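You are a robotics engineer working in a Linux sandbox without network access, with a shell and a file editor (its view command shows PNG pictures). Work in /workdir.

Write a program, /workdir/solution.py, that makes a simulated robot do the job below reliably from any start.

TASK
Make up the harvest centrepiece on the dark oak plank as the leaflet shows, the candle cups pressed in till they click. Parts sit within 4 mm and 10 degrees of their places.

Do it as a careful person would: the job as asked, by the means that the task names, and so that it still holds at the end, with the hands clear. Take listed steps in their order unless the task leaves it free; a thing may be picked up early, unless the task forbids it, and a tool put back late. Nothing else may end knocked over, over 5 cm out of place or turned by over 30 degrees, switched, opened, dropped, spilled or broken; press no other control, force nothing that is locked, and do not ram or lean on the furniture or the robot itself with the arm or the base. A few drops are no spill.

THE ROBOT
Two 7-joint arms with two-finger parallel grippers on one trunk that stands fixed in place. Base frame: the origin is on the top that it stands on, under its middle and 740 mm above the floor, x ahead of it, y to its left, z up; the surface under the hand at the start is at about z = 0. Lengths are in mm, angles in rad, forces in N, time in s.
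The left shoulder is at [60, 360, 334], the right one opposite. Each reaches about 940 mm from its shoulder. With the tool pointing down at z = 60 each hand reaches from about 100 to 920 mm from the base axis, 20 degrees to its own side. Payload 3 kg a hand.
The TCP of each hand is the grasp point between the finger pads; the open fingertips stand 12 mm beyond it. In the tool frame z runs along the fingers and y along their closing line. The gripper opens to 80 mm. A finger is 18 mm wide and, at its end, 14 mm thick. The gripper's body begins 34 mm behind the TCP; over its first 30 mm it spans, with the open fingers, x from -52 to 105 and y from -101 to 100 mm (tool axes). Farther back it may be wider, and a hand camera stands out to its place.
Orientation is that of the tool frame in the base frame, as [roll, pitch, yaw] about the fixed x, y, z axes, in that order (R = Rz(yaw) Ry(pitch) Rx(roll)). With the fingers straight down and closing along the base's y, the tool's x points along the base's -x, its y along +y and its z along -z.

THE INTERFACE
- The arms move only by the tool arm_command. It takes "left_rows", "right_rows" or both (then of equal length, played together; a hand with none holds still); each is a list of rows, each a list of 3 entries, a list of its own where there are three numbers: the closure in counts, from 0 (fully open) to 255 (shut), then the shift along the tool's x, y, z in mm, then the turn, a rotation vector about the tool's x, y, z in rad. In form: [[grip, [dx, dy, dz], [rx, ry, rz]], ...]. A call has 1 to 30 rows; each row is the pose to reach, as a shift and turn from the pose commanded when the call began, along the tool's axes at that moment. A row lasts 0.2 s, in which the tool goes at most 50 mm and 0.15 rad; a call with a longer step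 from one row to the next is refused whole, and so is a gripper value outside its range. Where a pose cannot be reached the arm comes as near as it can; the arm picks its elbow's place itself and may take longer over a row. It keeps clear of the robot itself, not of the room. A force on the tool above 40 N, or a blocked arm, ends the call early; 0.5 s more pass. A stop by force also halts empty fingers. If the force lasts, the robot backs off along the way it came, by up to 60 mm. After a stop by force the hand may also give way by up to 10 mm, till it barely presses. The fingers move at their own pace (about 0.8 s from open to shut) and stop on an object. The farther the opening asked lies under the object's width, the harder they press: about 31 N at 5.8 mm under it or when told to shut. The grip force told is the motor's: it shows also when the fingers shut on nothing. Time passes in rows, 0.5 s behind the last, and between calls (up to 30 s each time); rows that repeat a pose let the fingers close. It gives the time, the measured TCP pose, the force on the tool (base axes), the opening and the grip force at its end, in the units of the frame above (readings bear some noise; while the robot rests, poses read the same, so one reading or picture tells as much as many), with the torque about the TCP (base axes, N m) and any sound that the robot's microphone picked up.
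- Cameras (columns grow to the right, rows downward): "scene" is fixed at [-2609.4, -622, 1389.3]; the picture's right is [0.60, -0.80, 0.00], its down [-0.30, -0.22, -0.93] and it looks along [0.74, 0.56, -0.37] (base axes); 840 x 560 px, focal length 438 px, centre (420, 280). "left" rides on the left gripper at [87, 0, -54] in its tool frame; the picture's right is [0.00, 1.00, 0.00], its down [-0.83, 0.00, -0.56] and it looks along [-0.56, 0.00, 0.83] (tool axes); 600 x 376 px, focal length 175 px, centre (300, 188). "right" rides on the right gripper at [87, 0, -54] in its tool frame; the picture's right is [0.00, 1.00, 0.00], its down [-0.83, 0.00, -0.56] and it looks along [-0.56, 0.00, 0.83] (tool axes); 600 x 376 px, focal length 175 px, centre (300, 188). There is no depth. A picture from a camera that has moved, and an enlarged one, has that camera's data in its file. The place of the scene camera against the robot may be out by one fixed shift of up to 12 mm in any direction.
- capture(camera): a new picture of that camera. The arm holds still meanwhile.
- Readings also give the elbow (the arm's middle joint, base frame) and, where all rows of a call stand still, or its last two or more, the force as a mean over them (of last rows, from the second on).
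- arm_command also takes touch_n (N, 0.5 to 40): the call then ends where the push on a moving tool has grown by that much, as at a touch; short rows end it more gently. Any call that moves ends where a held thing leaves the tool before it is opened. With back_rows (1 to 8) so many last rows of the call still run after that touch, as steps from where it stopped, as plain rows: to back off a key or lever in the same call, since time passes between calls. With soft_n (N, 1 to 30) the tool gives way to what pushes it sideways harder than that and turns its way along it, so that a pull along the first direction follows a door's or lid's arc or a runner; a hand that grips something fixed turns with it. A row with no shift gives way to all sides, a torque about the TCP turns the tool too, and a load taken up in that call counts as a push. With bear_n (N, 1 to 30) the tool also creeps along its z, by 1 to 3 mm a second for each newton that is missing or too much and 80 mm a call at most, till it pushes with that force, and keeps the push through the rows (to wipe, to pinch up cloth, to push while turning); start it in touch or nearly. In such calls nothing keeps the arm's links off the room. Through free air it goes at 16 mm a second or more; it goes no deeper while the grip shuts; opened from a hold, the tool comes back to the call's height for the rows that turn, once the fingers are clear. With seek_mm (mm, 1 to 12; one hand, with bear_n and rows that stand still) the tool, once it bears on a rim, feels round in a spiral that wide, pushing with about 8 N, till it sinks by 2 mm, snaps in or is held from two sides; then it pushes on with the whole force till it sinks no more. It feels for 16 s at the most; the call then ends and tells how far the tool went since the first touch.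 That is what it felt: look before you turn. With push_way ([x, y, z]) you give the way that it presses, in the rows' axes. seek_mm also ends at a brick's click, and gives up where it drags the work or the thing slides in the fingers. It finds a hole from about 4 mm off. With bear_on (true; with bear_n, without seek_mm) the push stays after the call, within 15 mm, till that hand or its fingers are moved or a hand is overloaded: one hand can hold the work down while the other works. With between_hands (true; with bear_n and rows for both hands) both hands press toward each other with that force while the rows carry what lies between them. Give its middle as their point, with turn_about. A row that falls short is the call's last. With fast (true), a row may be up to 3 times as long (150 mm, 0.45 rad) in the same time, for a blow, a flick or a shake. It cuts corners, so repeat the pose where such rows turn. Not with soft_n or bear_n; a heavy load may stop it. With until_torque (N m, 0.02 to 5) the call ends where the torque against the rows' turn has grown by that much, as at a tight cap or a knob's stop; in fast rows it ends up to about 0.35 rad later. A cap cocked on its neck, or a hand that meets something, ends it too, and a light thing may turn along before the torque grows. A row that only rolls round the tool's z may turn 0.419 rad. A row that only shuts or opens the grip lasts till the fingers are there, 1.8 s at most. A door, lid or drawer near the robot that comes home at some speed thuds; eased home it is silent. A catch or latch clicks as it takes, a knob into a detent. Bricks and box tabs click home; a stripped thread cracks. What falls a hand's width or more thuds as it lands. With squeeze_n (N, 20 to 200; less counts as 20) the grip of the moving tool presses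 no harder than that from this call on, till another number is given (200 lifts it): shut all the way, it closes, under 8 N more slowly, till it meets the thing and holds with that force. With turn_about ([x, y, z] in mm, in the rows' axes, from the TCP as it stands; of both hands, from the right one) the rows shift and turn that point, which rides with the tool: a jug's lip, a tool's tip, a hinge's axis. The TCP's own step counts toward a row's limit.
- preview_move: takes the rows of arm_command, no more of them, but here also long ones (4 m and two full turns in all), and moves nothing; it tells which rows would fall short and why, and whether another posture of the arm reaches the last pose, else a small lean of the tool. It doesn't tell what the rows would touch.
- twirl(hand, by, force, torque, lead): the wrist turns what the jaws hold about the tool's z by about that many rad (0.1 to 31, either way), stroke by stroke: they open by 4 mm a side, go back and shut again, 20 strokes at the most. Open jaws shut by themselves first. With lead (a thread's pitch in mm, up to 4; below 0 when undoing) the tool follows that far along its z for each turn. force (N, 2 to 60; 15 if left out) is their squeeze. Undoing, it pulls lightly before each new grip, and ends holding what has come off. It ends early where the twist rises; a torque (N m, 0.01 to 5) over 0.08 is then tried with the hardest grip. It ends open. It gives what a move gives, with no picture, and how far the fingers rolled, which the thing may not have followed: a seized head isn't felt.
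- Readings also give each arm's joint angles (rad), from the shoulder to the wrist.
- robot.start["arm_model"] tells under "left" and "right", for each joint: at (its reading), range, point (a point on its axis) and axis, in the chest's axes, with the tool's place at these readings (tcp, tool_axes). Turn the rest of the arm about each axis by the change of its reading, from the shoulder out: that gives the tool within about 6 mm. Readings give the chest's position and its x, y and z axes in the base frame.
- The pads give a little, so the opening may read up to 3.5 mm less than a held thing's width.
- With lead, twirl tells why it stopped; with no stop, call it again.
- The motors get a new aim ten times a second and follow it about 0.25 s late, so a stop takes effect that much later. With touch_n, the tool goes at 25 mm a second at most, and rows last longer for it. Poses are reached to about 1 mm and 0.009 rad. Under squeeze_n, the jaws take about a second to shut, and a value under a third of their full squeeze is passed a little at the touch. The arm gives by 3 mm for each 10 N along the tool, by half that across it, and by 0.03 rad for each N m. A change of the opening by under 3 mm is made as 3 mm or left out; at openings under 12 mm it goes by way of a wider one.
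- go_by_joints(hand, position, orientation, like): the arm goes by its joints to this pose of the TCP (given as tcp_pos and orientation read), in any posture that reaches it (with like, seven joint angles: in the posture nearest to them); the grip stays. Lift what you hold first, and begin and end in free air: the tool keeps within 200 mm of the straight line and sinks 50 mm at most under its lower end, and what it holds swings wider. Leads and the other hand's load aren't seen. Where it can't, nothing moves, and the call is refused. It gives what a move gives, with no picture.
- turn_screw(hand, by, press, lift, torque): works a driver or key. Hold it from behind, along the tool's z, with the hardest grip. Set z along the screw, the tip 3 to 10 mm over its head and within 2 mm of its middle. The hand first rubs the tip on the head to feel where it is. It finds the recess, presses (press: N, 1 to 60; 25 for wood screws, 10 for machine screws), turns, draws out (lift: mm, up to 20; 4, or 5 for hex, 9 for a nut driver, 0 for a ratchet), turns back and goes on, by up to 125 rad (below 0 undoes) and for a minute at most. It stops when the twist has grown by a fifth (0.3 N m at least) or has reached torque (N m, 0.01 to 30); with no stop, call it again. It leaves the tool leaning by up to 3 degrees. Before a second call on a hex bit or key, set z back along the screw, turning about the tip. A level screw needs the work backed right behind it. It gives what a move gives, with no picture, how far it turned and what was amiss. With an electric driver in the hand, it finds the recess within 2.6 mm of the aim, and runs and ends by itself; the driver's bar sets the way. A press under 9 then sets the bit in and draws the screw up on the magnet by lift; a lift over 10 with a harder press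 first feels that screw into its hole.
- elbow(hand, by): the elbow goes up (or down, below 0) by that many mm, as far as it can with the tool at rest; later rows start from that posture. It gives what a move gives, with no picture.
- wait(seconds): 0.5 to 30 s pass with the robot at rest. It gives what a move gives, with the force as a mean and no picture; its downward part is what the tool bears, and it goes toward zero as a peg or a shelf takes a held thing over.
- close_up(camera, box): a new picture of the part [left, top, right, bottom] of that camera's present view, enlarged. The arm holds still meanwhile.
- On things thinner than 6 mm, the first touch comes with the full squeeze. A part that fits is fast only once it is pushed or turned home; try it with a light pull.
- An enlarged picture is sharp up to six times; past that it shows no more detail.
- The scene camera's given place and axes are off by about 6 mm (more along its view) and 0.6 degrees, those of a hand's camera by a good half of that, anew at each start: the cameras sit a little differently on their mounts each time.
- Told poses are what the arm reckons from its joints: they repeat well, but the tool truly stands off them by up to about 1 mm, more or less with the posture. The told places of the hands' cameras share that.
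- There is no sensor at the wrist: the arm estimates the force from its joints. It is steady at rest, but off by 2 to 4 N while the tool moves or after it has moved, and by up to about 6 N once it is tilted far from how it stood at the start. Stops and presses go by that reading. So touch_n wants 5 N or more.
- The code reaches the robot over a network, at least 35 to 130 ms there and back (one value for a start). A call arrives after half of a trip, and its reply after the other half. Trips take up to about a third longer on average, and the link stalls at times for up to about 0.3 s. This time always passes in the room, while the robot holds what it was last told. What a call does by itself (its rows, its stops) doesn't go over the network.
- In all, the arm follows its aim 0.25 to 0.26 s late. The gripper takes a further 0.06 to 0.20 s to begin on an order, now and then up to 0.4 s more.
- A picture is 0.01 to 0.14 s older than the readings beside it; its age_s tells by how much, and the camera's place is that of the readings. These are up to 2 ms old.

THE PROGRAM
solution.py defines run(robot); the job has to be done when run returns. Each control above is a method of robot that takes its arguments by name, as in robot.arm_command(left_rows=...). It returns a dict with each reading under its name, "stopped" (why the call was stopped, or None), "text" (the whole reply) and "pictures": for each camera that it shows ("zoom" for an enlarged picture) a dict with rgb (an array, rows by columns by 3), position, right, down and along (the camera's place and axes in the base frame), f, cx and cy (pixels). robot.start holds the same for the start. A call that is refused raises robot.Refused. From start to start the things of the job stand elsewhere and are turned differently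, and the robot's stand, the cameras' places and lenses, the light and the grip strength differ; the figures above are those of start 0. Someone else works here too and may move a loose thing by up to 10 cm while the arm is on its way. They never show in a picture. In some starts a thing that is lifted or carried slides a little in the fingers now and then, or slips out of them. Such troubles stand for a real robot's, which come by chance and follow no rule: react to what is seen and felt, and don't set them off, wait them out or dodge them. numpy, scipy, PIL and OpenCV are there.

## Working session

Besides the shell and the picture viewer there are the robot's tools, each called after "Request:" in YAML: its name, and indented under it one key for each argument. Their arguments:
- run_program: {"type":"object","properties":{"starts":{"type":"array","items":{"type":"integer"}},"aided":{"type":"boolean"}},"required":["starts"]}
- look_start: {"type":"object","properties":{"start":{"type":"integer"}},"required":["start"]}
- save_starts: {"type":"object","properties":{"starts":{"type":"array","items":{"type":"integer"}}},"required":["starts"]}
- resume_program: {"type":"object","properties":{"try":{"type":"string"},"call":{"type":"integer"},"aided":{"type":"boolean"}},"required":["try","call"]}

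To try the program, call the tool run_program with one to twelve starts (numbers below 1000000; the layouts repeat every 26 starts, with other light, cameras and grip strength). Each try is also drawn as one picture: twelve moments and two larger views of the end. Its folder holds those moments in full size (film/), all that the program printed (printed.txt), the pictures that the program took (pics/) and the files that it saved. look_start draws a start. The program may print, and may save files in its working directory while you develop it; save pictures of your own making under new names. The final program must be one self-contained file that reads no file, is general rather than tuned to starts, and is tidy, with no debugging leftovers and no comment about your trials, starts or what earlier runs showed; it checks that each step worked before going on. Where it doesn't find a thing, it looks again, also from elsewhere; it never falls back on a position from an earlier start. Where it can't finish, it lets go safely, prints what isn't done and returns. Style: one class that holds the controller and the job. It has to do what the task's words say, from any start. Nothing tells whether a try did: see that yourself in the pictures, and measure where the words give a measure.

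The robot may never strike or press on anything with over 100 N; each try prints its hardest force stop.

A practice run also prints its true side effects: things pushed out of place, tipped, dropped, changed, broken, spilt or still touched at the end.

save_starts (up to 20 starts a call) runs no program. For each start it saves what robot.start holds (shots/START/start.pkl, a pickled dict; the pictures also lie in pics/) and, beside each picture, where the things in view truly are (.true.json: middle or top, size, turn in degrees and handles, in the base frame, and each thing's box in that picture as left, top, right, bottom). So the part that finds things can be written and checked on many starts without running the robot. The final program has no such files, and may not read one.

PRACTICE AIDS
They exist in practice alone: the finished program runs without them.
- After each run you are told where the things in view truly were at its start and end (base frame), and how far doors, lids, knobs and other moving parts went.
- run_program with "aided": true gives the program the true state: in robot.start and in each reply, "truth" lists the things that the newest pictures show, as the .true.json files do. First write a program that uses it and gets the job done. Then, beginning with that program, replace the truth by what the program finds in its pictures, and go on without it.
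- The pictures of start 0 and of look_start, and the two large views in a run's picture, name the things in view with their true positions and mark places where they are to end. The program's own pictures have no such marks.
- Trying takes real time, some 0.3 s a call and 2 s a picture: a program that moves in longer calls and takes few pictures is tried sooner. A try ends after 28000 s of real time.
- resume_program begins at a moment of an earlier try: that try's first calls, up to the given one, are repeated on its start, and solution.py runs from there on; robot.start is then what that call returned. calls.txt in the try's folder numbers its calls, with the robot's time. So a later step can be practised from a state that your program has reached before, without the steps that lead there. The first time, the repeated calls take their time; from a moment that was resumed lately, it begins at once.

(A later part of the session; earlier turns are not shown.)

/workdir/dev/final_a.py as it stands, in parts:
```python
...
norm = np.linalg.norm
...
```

Request:
run_program:
  starts: [182,183,184,185,186,187,188,189,190,191,192,193]

```text
start 182: the program ran to its end; ended at 1778 s after 947 calls; force stops 0; side effects: none; picture: runs/092_start182/film.png
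truly, at the start (base frame, mm): oak plank middle [310.0, -100.0, 23.0], turned -90.0 degrees; short candle middle [301.0, 265.0, 63.0], turned -104.0 degrees; tall candle middle [319.0, 338.0, 83.0], turned -104.0 degrees; short candle middle [283.0, 193.0, 63.0], turned -104.0 degrees; white gourd middle [207.0, -531.0, 30.0], turned 167.0 degrees; orange gourd middle [456.0, -191.0, 28.0], turned 14.0 degrees; green gourd middle [222.0, -129.0, 27.0], turned -79.0 degrees; striped gourd middle [282.0, -611.0, 31.0], turned -96.0 degrees; heather posy middle [460.0, -427.0, 14.0], turned 9.0 degrees; heather posy middle [474.0, -296.0, 14.0], turned -122.0 degrees; candle cup middle [455.0, -78.0, 21.0], turned -109.0 degrees; centrepiece leaflet middle [643.0, -32.0, 133.0], turned -94.0 degrees; gourd block middle [325.0, -435.0, 17.0], turned -90.0 degrees
truly, at the end (base frame, mm): oak plank middle [310.0, -100.0, 23.0], turned -90.0 degrees; short candle middle [339.0, -229.0, 106.0], turned 64.0 degrees; tall candle middle [338.0, -100.0, 126.0], turned 23.0 degrees; short candle middle [338.0, 31.0, 107.0], turned 76.0 degrees; white gourd middle [280.0, 25.0, 53.0], turned -46.0 degrees; orange gourd middle [280.0, -58.0, 51.0], turned -13.0 degrees; green gourd middle [280.0, -142.0, 58.0], turned -108.0 degrees; striped gourd middle [280.0, -224.0, 54.0], turned 174.0 degrees; heather posy middle [338.0, -35.0, 81.0], turned -66.0 degrees; heather posy middle [339.0, -165.0, 81.0], turned -18.0 degrees; candle cup middle [338.0, -230.0, 50.0], turned -137.0 degrees; candle cup middle [338.0, -100.0, 50.0], turned -83.0 degrees; candle cup middle [338.0, 30.0, 51.0], turned 112.0 degrees

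start 183: the program ran to its end; ended at 1803 s after 959 calls; force stops 0; side effects: none; picture: runs/092_start183/film.png
truly, at the start (base frame, mm): oak plank middle [292.0, -54.0, 23.0], turned -147.0 degrees; short candle middle [360.0, 230.0, 63.0], turned -90.0 degrees; tall candle middle [360.0, 305.0, 83.0], turned -90.0 degrees; short candle middle [360.0, 155.0, 63.0], turned -90.0 degrees; white gourd middle [438.0, -447.0, 30.0], turned -67.0 degrees; orange gourd middle [213.0, -279.0, 28.0], turned 93.0 degrees; green gourd middle [302.0, -571.0, 29.0], turned -169.0 degrees; striped gourd middle [429.0, -250.0, 31.0], turned -22.0 degrees; heather posy middle [204.0, -454.0, 14.0], turned -20.0 degrees; heather posy middle [552.0, -407.0, 14.0], turned -52.0 degrees; candle cup middle [397.0, 380.0, 21.0], turned 10.0 degrees; centrepiece leaflet middle [630.0, -54.0, 133.0], turned -90.0 degrees; gourd block middle [325.0, -435.0, 17.0], turned -90.0 degrees; candle block middle [325.0, 230.0, 17.0], turned -90.0 degrees
truly, at the end (base frame, mm): oak plank middle [292.0, -54.0, 23.0], turned -147.0 degrees; short candle middle [198.0, -150.0, 106.0], turned 137.0 degrees; tall candle middle [307.0, -79.0, 127.0], turned 54.0 degrees; short candle middle [416.0, -7.0, 107.0], turned 6.0 degrees; white gourd middle [380.0, 40.0, 53.0], turned 9.0 degrees; orange gourd middle [310.0, -7.0, 51.0], turned -114.0 degrees; green gourd middle [241.0, -52.0, 58.0], turned 153.0 degrees; striped gourd middle [171.0, -98.0, 54.0], turned 24.0 degrees; heather posy middle [253.0, -114.0, 81.0], turned 107.0 degrees; heather posy middle [362.0, -42.0, 81.0], turned 138.0 degrees; candle cup middle [198.0, -149.0, 50.0], turned 58.0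 degrees; candle cup middle [416.0, -7.0, 51.0], turned -14.0 degrees; candle cup middle [307.0, -78.0, 51.0], turned 98.0 degrees

start 184: the program ran to its end; ended at 2000 s after 1109 calls; force stops 0; side effects: none; picture: runs/092_start184/film.png
truly, at the start (base frame, mm): oak plank middle [296.0, 225.0, 23.0], turned -90.0 degrees; short candle middle [385.0, 578.0, 63.0], turned -78.0 degrees; tall candle middle [370.0, 652.0, 83.0], turned -78.0 degrees; short candle middle [400.0, 505.0, 63.0], turned -78.0 degrees; orange gourd middle [186.0, 215.0, 28.0], turned -61.0 degrees; green gourd middle [182.0, -67.0, 29.0], turned 6.0 degrees; striped gourd middle [327.0, -300.0, 31.0], turned -155.0 degrees; heather posy middle [104.0, -63.0, 14.0], turned 2.0 degrees; heather posy middle [438.0, 23.0, 14.0], turned 54.0 degrees; candle cup middle [243.0, 679.0, 21.0], turned -38.0 degrees; candle cup middle [232.0, 577.0, 21.0], turned -169.0 degrees; candle cup middle [471.0, 468.0, 21.0], turned -127.0 degrees; centrepiece leaflet middle [631.0, 153.0, 133.0], turned -89.0 degrees; candle block middle [351.0, 571.0, 17.0], turned -78.0 degrees; gourd block middle [325.0, -135.0, 17.0], turned -90.0 degrees
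truly, at the end (base frame, mm): oak plank middle [329.0, 225.0, 23.0], turned -95.0 degrees; short candle middle [346.0, 93.0, 107.0], turned -168.0 degrees; tall candle middle [357.0, 221.0, 127.0], turned -82.0 degrees; short candle middle [370.0, 352.0, 107.0], turned -25.0 degrees; white gourd middle [310.0, 352.0, 53.0], turned 149.0 degrees; orange gourd middle [303.0, 270.0, 51.0], turned -139.0 degrees; green gourd middle [296.0, 186.0, 58.0], turned 0.0 degrees; striped gourd middle [288.0, 104.0, 54.0], turned 127.0 degrees; heather posy middle [352.0, 157.0, 81.0], turned 63.0 degrees; heather posy middle [363.0, 286.0, 81.0], turned -114.0 degrees; candle cup middle [345.0, 93.0, 51.0], turned -79.0 degrees; candle cup middle [357.0, 222.0, 51.0], turned 136.0 degrees; candle cup middle [369.0, 352.0, 51.0], turned -119.0 degrees; corner post middle [430.0, -704.0, 42.0], turned 0.0 degrees; price slate middle [305.0, -625.0, 39.0], turned -90.0 degrees

start 185: the program ran to its end; ended at 1885 s after 997 calls; force stops 0; side effects: none; picture: runs/092_start185/film.png
truly, at the start (base frame, mm): oak plank middle [324.0, -87.0, 23.0], turned -89.0 degrees; short candle middle [400.0, 271.0, 63.0], turned -84.0 degrees; tall candle middle [393.0, 346.0, 83.0], turned -84.0 degrees; short candle middle [408.0, 196.0, 63.0], turned -84.0 degrees; white gourd middle [372.0, -335.0, 24.0], turned -154.0 degrees; orange gourd middle [428.0, -143.0, 28.0], turned 174.0 degrees; green gourd middle [361.0, -481.0, 23.0], turned 149.0 degrees; striped gourd middle [88.0, -482.0, 26.0], turned 82.0 degrees; heather posy middle [178.0, -128.0, 14.0], turned -171.0 degrees; heather posy middle [205.0, -625.0, 14.0], turned 97.0 degrees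; candle cup middle [207.0, 306.0, 21.0], turned 116.0 degrees; candle cup middle [447.0, 100.0, 21.0], turned -78.0 degrees; candle cup middle [211.0, 63.0, 21.0], turned -87.0 degrees; centrepiece leaflet middle [621.0, -126.0, 133.0], turned -82.0 degrees; gourd block middle [248.0, -478.0, 17.0], turned -115.0 degrees
truly, at the end (base frame, mm): oak plank middle [324.0, -87.0, 23.0], turned -89.0 degrees; short candle middle [354.0, -217.0, 107.0], turned 168.0 degrees; tall candle middle [352.0, -87.0, 126.0], turned 53.0 degrees; short candle middle [351.0, 43.0, 107.0], turned 40.0 degrees; white gourd middle [293.0, 37.0, 53.0], turned 13.0 degrees; orange gourd middle [293.0, -46.0, 51.0], turned 10.0 degrees; green gourd middle [295.0, -130.0, 58.0], turned 133.0 degrees; striped gourd middle [296.0, -212.0, 54.0], turned 121.0 degrees; heather posy middle [351.0, -22.0, 81.0], turned -141.0 degrees; heather posy middle [353.0, -152.0, 81.0], turned 65.0 degrees; candle cup middle [354.0, -217.0, 51.0], turned -168.0 degrees; candle cup middle [350.0, 43.0, 51.0], turned 147.0 degrees; candle cup middle [352.0, -87.0, 50.0], turned 101.0 degrees
Looking again: the striped gourd is not where it was.

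start 186: the program ran to its end; ended at 1789 s after 1006 calls; force stops 0; side effects: none; picture: runs/092_start186/film.png
truly, at the start (base frame, mm): oak plank middle [309.0, 193.0, 23.0], turned -134.0 degrees; short candle middle [329.0, 493.0, 63.0], turned -92.0 degrees; tall candle middle [332.0, 568.0, 83.0], turned -92.0 degrees; short candle middle [327.0, 418.0, 63.0], turned -92.0 degrees; white gourd middle [462.0, -198.0, 30.0], turned -33.0 degrees; orange gourd middle [376.0, -42.0, 17.0], turned 177.0 degrees; green gourd middle [348.0, -419.0, 28.0], turned 126.0 degrees; striped gourd middle [442.0, -318.0, 31.0], turned 35.0 degrees; heather posy middle [145.0, -77.0, 14.0], turned 117.0 degrees; candle cup middle [456.0, 450.0, 21.0], turned -43.0 degrees; candle cup middle [321.0, 649.0, 21.0], turned -144.0 degrees; candle cup middle [451.0, 558.0, 21.0], turned -38.0 degrees; centrepiece leaflet middle [632.0, 197.0, 133.0], turned -91.0 degrees; candle block middle [294.0, 494.0, 17.0], turned -92.0 degrees
truly, at the end (base frame, mm): oak plank middle [309.0, 193.0, 23.0], turned -134.0 degrees; short candle middle [238.0, 80.0, 107.0], turned 169.0 degrees; tall candle middle [328.0, 173.0, 127.0], turned -139.0 degrees; short candle middle [419.0, 266.0, 107.0], turned -21.0 degrees; white gourd middle [375.0, 304.0, 53.0], turned 39.0 degrees; orange gourd middle [317.0, 243.0, 51.0], turned 75.0 degrees; green gourd middle [258.0, 184.0, 58.0], turned 48.0 degrees; striped gourd middle [200.0, 124.0, 54.0], turned -99.0 degrees; heather posy middle [375.0, 217.0, 81.0], turned -134.0 degrees; heather posy middle [283.0, 127.0, 81.0], turned -60.0 degrees; candle cup middle [420.0, 266.0, 51.0], turned -101.0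 degrees; candle cup middle [238.0, 80.0, 51.0], turned 88.0 degrees; candle cup middle [329.0, 173.0, 51.0], turned 8.0 degrees
Looking again: the candle cup is not where it was.

start 187: the program ran to its end; ended at 1841 s after 968 calls; force stops 0; side effects: none; picture: runs/092_start187/film.png
truly, at the start (base frame, mm): oak plank middle [291.0, 160.0, 23.0], turned -148.0 degrees; short candle middle [242.0, 536.0, 63.0], turned -72.0 degrees; tall candle middle [219.0, 607.0, 83.0], turned -72.0 degrees; short candle middle [266.0, 464.0, 63.0], turned -72.0 degrees; white gourd middle [521.0, -275.0, 30.0], turned 129.0 degrees; orange gourd middle [461.0, -79.0, 28.0], turned -104.0 degrees; green gourd middle [158.0, 12.0, 29.0], turned -40.0 degrees; striped gourd middle [185.0, -186.0, 31.0], turned 17.0 degrees; heather posy middle [271.0, -355.0, 14.0], turned -106.0 degrees; heather posy middle [544.0, -184.0, 14.0], turned 49.0 degrees; candle cup middle [430.0, 401.0, 21.0], turned 49.0 degrees; centrepiece leaflet middle [611.0, 293.0, 133.0], turned -94.0 degrees; candle block middle [209.0, 525.0, 17.0], turned -72.0 degrees; gourd block middle [325.0, -135.0, 17.0], turned -90.0 degrees
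truly, at the end (base frame, mm): oak plank middle [291.0, 160.0, 23.0], turned -148.0 degrees; short candle middle [196.0, 68.0, 106.0], turned 128.0 degrees; tall candle middle [306.0, 136.0, 127.0], turned -136.0 degrees; short candle middle [416.0, 205.0, 107.0], turned -36.0 degrees; white gourd middle [381.0, 252.0, 53.0], turned 29.0 degrees; orange gourd middle [311.0, 208.0, 51.0], turned -156.0 degrees; green gourd middle [239.0, 163.0, 58.0], turned 1.0 degrees; striped gourd middle [169.0, 118.0, 54.0], turned -165.0 degrees; heather posy middle [251.0, 102.0, 81.0], turned 145.0 degrees; heather posy middle [362.0, 169.0, 81.0], turned -135.0 degrees; candle cup middle [416.0, 205.0, 51.0], turned 4.0 degrees; candle cup middle [306.0, 136.0, 51.0], turned 44.0 degrees; candle cup middle [196.0, 67.0, 50.0], turned -100.0 degrees; corner post middle [430.0, -704.0, 42.0], turned 0.0 degrees; price slate middle [305.0, -625.0, 39.0], turned -90.0 degrees
Looking again: the striped gourd is not where it was.

start 188: the program ran to its end; ended at 1859 s after 986 calls; force stops 0; side effects: none; picture: runs/092_start188/film.png
truly, at the start (base frame, mm): oak plank middle [306.0, 195.0, 23.0], turned -90.0 degrees; short candle middle [342.0, 543.0, 63.0], turned -89.0 degrees; tall candle middle [341.0, 618.0, 83.0], turned -89.0 degrees; short candle middle [344.0, 468.0, 63.0], turned -89.0 degrees; orange gourd middle [492.0, -108.0, 23.0], turned 72.0 degrees; green gourd middle [455.0, -64.0, 29.0], turned 117.0 degrees; heather posy middle [457.0, 142.0, 14.0], turned -90.0 degrees; candle cup middle [452.0, 453.0, 21.0], turned 108.0 degrees; centrepiece leaflet middle [641.0, 253.0, 133.0], turned -93.0 degrees; candle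 block middle [308.0, 543.0, 17.0], turned -89.0 degrees; gourd block middle [323.0, -107.0, 17.0], turned -94.0 degrees
truly, at the end (base frame, mm): oak plank middle [306.0, 195.0, 23.0], turned -90.0 degrees; short candle middle [335.0, 65.0, 107.0], turned -167.0 degrees; tall candle middle [334.0, 196.0, 126.0], turned -171.0 degrees; short candle middle [334.0, 325.0, 107.0], turned -33.0 degrees; white gourd middle [276.0, 320.0, 53.0], turned -53.0 degrees; orange gourd middle [277.0, 237.0, 51.0], turned 108.0 degrees; green gourd middle [277.0, 153.0, 58.0], turned 14.0 degrees; striped gourd middle [276.0, 70.0, 54.0], turned -119.0 degrees; heather posy middle [334.0, 260.0, 81.0], turned -90.0 degrees; heather posy middle [335.0, 130.0, 81.0], turned -65.0 degrees; candle cup middle [334.0, 65.0, 51.0], turned -33.0 degrees; candle cup middle [334.0, 325.0, 51.0], turned 40.0 degrees; candle cup middle [334.0, 195.0, 50.0], turned 49.0 degrees; corner post middle [430.0, -704.0, 42.0], turned 0.0 degrees; price slate middle [305.0, -625.0, 39.0], turned -90.0 degrees
Looking again: the white gourd is not in the fingers.

start 189: the program ran to its end; ended at 2099 s after 1109 calls; force stops 0; side effects: none; picture: runs/092_start189/film.png
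truly, at the start (base frame, mm): oak plank middle [260.0, -50.0, 23.0], turned -90.0 degrees; white gourd middle [420.0, -452.0, 30.0], turned -95.0 degrees; orange gourd middle [147.0, -496.0, 28.0], turned -9.0 degrees; green gourd middle [264.0, -255.0, 20.0], turned 7.0 degrees; striped gourd middle [454.0, -298.0, 26.0], turned -160.0 degrees; heather posy middle [448.0, -57.0, 20.0], turned -76.0 degrees; heather posy middle [388.0, -166.0, 14.0], turned 48.0 degrees; candle cup middle [372.0, 163.0, 17.0], turned -167.0 degrees; gourd block middle [320.0, -397.0, 17.0], turned -89.0 degrees; centrepiece leaflet middle [597.0, -19.0, 133.0], turned -92.0 degrees; candle block middle [289.0, 277.0, 17.0], turned -80.0 degrees
truly, at the end (base frame, mm): oak plank middle [260.0, -50.0, 23.0], turned -90.0 degrees; short candle middle [288.0, -180.0, 107.0], turned 161.0 degrees; tall candle middle [289.0, -50.0, 126.0], turned -47.0 degrees; short candle middle [288.0, 80.0, 107.0], turned -34.0 degrees; white gourd middle [230.0, 75.0, 53.0], turned 104.0 degrees; orange gourd middle [230.0, -8.0, 51.0], turned -115.0 degrees; green gourd middle [230.0, -92.0, 58.0], turned -139.0 degrees; striped gourd middle [230.0, -175.0, 54.0], turned -68.0 degrees; heather posy middle [288.0, -115.0, 81.0], turned -36.0 degrees; heather posy middle [288.0, 15.0, 81.0], turned -75.0 degrees; candle cup middle [288.0, -180.0, 51.0], turned -44.0 degrees; candle cup middle [288.0, 80.0, 51.0], turned 91.0 degrees; candle cup middle [288.0, -50.0, 50.0], turned -39.0 degrees
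Looking again: the candle cup is not where it was.

start 190: the program ran to its end; ended at 1714 s after 956 calls; force stops 0; side effects: none; picture: runs/092_start190/film.png
truly, at the start (base frame, mm): oak plank middle [386.0, -29.0, 23.0], turned -94.0 degrees; short candle middle [452.0, 371.0, 63.0], turned -65.0 degrees; tall candle middle [420.0, 439.0, 83.0], turned -65.0 degrees; short candle middle [484.0, 303.0, 63.0], turned -65.0 degrees; white gourd middle [216.0, -456.0, 30.0], turned 54.0 degrees; orange gourd middle [234.0, -350.0, 18.0], turned 107.0 degrees; green gourd middle [200.0, -210.0, 29.0], turned -94.0 degrees; striped gourd middle [208.0, -118.0, 31.0], turned -40.0 degrees; heather posy middle [465.0, -287.0, 14.0], turned -8.0 degrees; heather posy middle [434.0, -534.0, 14.0], turned -121.0 degrees; candle cup middle [237.0, 158.0, 21.0], turned 147.0 degrees; candle cup middle [403.0, 490.0, 21.0], turned 128.0 degrees; candle cup middle [217.0, 316.0, 21.0], turned 152.0 degrees; centrepiece leaflet middle [623.0, -112.0, 133.0], turned -85.0 degrees; gourd block middle [325.0, -335.0, 17.0], turned -90.0 degrees; candle block middle [420.0, 356.0, 17.0], turned -65.0 degrees
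truly, at the end (base frame, mm): oak plank middle [386.0, -29.0, 23.0], turned -94.0 degrees; short candle middle [405.0, -161.0, 106.0], turned 64.0 degrees; tall candle middle [414.0, -32.0, 127.0], turned 40.0 degrees; short candle middle [425.0, 98.0, 107.0], turned -66.0 degrees; white gourd middle [366.0, 97.0, 53.0], turned -176.0 degrees; orange gourd middle [359.0, 15.0, 51.0], turned -42.0 degrees; green gourd middle [353.0, -69.0, 58.0], turned 5.0 degrees; striped gourd middle [347.0, -151.0, 54.0], turned -172.0 degrees; heather posy middle [419.0, 34.0, 81.0], turned 56.0 degrees; heather posy middle [409.0, -97.0, 81.0], turned -152.0 degrees; candle cup middle [424.0, 98.0, 51.0], turned 114.0 degrees; candle cup middle [404.0, -161.0, 50.0], turned 125.0 degrees; candle cup middle [414.0, -31.0, 51.0], turned 53.0 degrees

start 191: the program ran to its end; ended at 1989 s after 1031 calls; force stops 0; side effects: none; picture: runs/092_start191/film.png
truly, at the start (base frame, mm): oak plank middle [329.0, 157.0, 23.0], turned -91.0 degrees; short candle middle [326.0, 467.0, 63.0], turned -87.0 degrees; tall candle middle [322.0, 542.0, 83.0], turned -87.0 degrees; short candle middle [329.0, 392.0, 63.0], turned -87.0 degrees; orange gourd middle [244.0, -115.0, 18.0], turned 69.0 degrees; green gourd middle [508.0, -87.0, 27.0], turned 4.0 degrees; striped gourd middle [457.0, -6.0, 31.0], turned 119.0 degrees; heather posy middle [195.0, -213.0, 14.0], turned 156.0 degrees; candle cup middle [357.0, 621.0, 21.0], turned -147.0 degrees; candle cup middle [443.0, 511.0, 21.0], turned -23.0 degrees; candle cup middle [291.0, 647.0, 21.0], turned -3.0 degrees; centrepiece leaflet middle [640.0, 111.0, 133.0], turned -86.0 degrees;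 candle block middle [291.0, 465.0, 17.0], turned -87.0 degrees
truly, at the end (base frame, mm): oak plank middle [329.0, 157.0, 23.0], turned -91.0 degrees; short candle middle [354.0, 26.0, 107.0], turned 173.0 degrees; tall candle middle [357.0, 156.0, 126.0], turned -149.0 degrees; short candle middle [359.0, 286.0, 107.0], turned -19.0 degrees; white gourd middle [301.0, 283.0, 53.0], turned -8.0 degrees; orange gourd middle [300.0, 199.0, 51.0], turned -44.0 degrees; green gourd middle [297.0, 116.0, 58.0], turned -144.0 degrees; striped gourd middle [296.0, 32.0, 54.0], turned 19.0 degrees; heather posy middle [358.0, 222.0, 81.0], turned -105.0 degrees; heather posy middle [354.0, 92.0, 81.0], turned -109.0 degrees; candle cup middle [357.0, 157.0, 50.0], turned 78.0 degrees; candle cup middle [359.0, 286.0, 51.0], turned -75.0 degrees; candle cup middle [354.0, 27.0, 51.0], turned -66.0 degrees
Looking again: the fingers didn't get round the heather posy.
Looking again: the fingers didn't get round the heather posy.

start 192: the program ran to its end; ended at 1885 s after 999 calls; force stops 0; side effects: none; picture: runs/092_start192/film.png
truly, at the start (base frame, mm): oak plank middle [248.0, -129.0, 23.0], turned 19.0 degrees; tall candle middle [252.0, 195.0, 83.0], turned -108.0 degrees; short candle middle [206.0, 52.0, 63.0], turned -108.0 degrees; white gourd middle [281.0, -628.0, 23.0], turned 55.0 degrees; orange gourd middle [224.0, -365.0, 28.0], turned -83.0 degrees; green gourd middle [640.0, -520.0, 28.0], turned -134.0 degrees; striped gourd middle [434.0, -330.0, 31.0], turned 117.0 degrees; heather posy middle [391.0, -633.0, 14.0], turned 148.0 degrees; heather posy middle [576.0, -406.0, 14.0], turned -57.0 degrees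; candle cup middle [320.0, 392.0, 21.0], turned -177.0 degrees; candle cup middle [359.0, 50.0, 21.0], turned 105.0 degrees; centrepiece leaflet middle [585.0, 14.0, 133.0], turned -78.0 degrees; gourd block middle [325.0, -435.0, 17.0], turned -90.0 degrees; price slate middle [305.0, -925.0, 39.0], turned -90.0 degrees; slotted block middle [305.0, -925.0, 10.0], turned -90.0 degrees
truly, at the end (base frame, mm): oak plank middle [240.0, -95.0, 23.0], turned 12.0 degrees; short candle middle [362.0, -40.0, 107.0], turned -29.0 degrees; tall candle middle [235.0, -68.0, 126.0], turned 59.0 degrees; short candle middle [108.0, -95.0, 106.0], turned -53.0 degrees; white gourd middle [124.0, -151.0, 53.0], turned -171.0 degrees; orange gourd middle [206.0, -133.0, 51.0], turned -154.0 degrees; green gourd middle [288.0, -116.0, 58.0], turned -110.0 degrees; striped gourd middle [369.0, -98.0, 54.0], turned -3.0 degrees; heather posy middle [298.0, -54.0, 81.0], turned 97.0 degrees; heather posy middle [171.0, -81.0, 81.0], turned -57.0 degrees; candle cup middle [361.0, -40.0, 51.0], turned -146.0 degrees; candle cup middle [234.0, -68.0, 50.0], turned -10.0 degrees; candle cup middle [107.0, -95.0, 50.0], turned 123.0 degrees
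Looking again: the striped gourd is not where it was.

start 193: the program ran to its end; ended at 2026 s after 1021 calls; force stops 0; side effects: none; picture: runs/092_start193/film.png
truly, at the start (base frame, mm): oak plank middle [266.0, 161.0, 23.0], turned -83.0 degrees; short candle middle [403.0, 523.0, 63.0], turned -94.0 degrees; tall candle middle [408.0, 598.0, 83.0], turned -94.0 degrees; short candle middle [398.0, 449.0, 63.0], turned -94.0 degrees; orange gourd middle [426.0, 27.0, 28.0], turned 87.0 degrees; green gourd middle [496.0, -361.0, 28.0], turned -174.0 degrees; striped gourd middle [445.0, -66.0, 31.0], turned 40.0 degrees; heather posy middle [480.0, -216.0, 14.0], turned -24.0 degrees; candle cup middle [408.0, 243.0, 21.0], turned 13.0 degrees; candle cup middle [454.0, 356.0, 21.0], turned -92.0 degrees; candle block middle [368.0, 526.0, 17.0], turned -94.0 degrees; centrepiece leaflet middle [621.0, 148.0, 133.0], turned -90.0 degrees
truly, at the end (base frame, mm): oak plank middle [298.0, 162.0, 23.0], turned -89.0 degrees; short candle middle [330.0, 33.0, 107.0], turned 150.0 degrees; tall candle middle [326.0, 163.0, 126.0], turned -22.0 degrees; short candle middle [324.0, 293.0, 106.0], turned -28.0 degrees; white gourd middle [266.0, 286.0, 53.0], turned -164.0 degrees; orange gourd middle [267.0, 203.0, 51.0], turned -37.0 degrees; green gourd middle [269.0, 120.0, 58.0], turned -31.0 degrees; striped gourd middle [272.0, 37.0, 54.0], turned 34.0 degrees; heather posy middle [324.0, 227.0, 81.0], turned -65.0 degrees; heather posy middle [328.0, 98.0, 81.0], turned -173.0 degrees; candle cup middle [329.0, 33.0, 51.0], turned -99.0 degrees; candle cup middle [323.0, 293.0, 50.0], turned 73.0 degrees; candle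 cup middle [326.0, 163.0, 50.0], turned -111.0 degrees
Looking again: the fingers didn't get round the white gourd.
```

```bash
cd /workdir && cat > dev/score.py <<'E'
import sys,numpy as np
H=np.array([(x,28) for x in(-130,-65,0,65,130)]+[(x,-30) for x in(-125,-41.67,41.67,125)])
# line: start | short tall short white orange green striped posy posy cup cup cup (x y each)
for l in sys.stdin:
    if not l.strip(): continue
    v=list(map(float,l.split())); P=np.array(v[1:]).reshape(-1,2)
    cups=P[9:]; w=P[3]; cups=cups[np.argsort(np.linalg.norm(cups-w,axis=1))]
    A=np.vstack([H[[0,2,4]],H[5:]]); B=np.vstack([cups,P[3:7]])
    a,b=A-A.mean(0),B-B.mean(0); t=np.arctan2((a[:,0]*b[:,1]-a[:,1]*b[:,0]).sum(),(a*b).sum()); R=np.array([[np.cos(t),-np.sin(t)],[np.sin(t),np.cos(t)]])
    W=(H-A.mean(0))@R.T+B.mean(0)
    al=[[0,4],[2],[0,4],[5],[6],[7],[8],[1,3],[1,3],[0,2,4],[0,2,4],[0,2,4]]
    d=[np.linalg.norm(W[k]-p,axis=1).min() for k,p in zip(al,P)]
    print(int(v[0]),"candles %.1f gourds %.1f posies %.1f cups %.1f"%(max(d[:3]),max(d[3:7]),max(d[7:9]),max(d[9:])))
E
python3 dev/score.py <<'E'
182 339 -229 338 -100 338 31 280 25 280 -58 280 -142 280 -224 338 -35 339 -165 338 -230 338 -100 338 30
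183 198 -150 307 -79 416 -7 380 40 310 -7 241 -52 171 -98 253 -114 362 -42 198 -149 416 -7 307 -78
184 346 93 357 221 370 352 310 352 303 270 296 186 288 104 352 157 363 286 345 93 357 222 369 352
185 354 -217 352 -87 351 43 293 37 293 -46 295 -130 296 -212 351 -22 353 -152 354 -217 350 43 352 -87
186 238 80 328 173 419 266 375 304 317 243 258 184 200 124 375 217 283 127 420 266 238 80 329 173
187 196 68 306 136 416 205 381 252 311 208 239 163 169 118 251 102 362 169 416 205 306 136 196 67
188 335 65 334 196 334 325 276 320 277 237 277 153 276 70 334 260 335 130 334 65 334 325 334 195
189 288 -180 289 -50 288 80 230 75 230 -8 230 -92 230 -175 288 -115 288 15 288 -180 288 80 288 -50
190 405 -161 414 -32 425 98 366 97 359 15 353 -69 347 -151 419 34 409 -97 424 98 404 -161 414 -31
191 354 26 357 156 359 286 301 283 300 199 297 116 296 32 358 222 354 92 357 157 359 286 354 27
192 362 -40 235 -68 108 -95 124 -151 206 -133 288 -116 369 -98 298 -54 171 -81 361 -40 234 -68 107 -95
193 330 33 326 163 324 293 266 286 267 203 269 120 272 37 324 227 328 98 329 33 323 293 326 163
E
```

```text
182 candles 1.4 gourds 0.8 posies 1.0 cups 0.1
183 candles 1.1 gourds 0.9 posies 0.6 cups 0.4
184 candles 1.6 gourds 0.7 posies 1.3 cups 0.6
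185 candles 0.7 gourds 0.8 posies 0.2 cups 0.3
186 candles 1.0 gourds 0.9 posies 2.7 cups 0.2
187 candles 1.2 gourds 0.9 posies 2.0 cups 0.3
188 candles 1.0 gourds 0.8 posies 0.7 cups 0.3
189 candles 1.0 gourds 0.3 posies 0.0 cups 0.0
190 candles 1.1 gourds 0.7 posies 0.8 cups 0.4
191 candles 0.6 gourds 0.7 posies 1.4 cups 0.7
192 candles 0.8 gourds 0.8 posies 0.6 cups 0.4
193 candles 0.8 gourds 0.9 posies 1.2 cups 0.4
```

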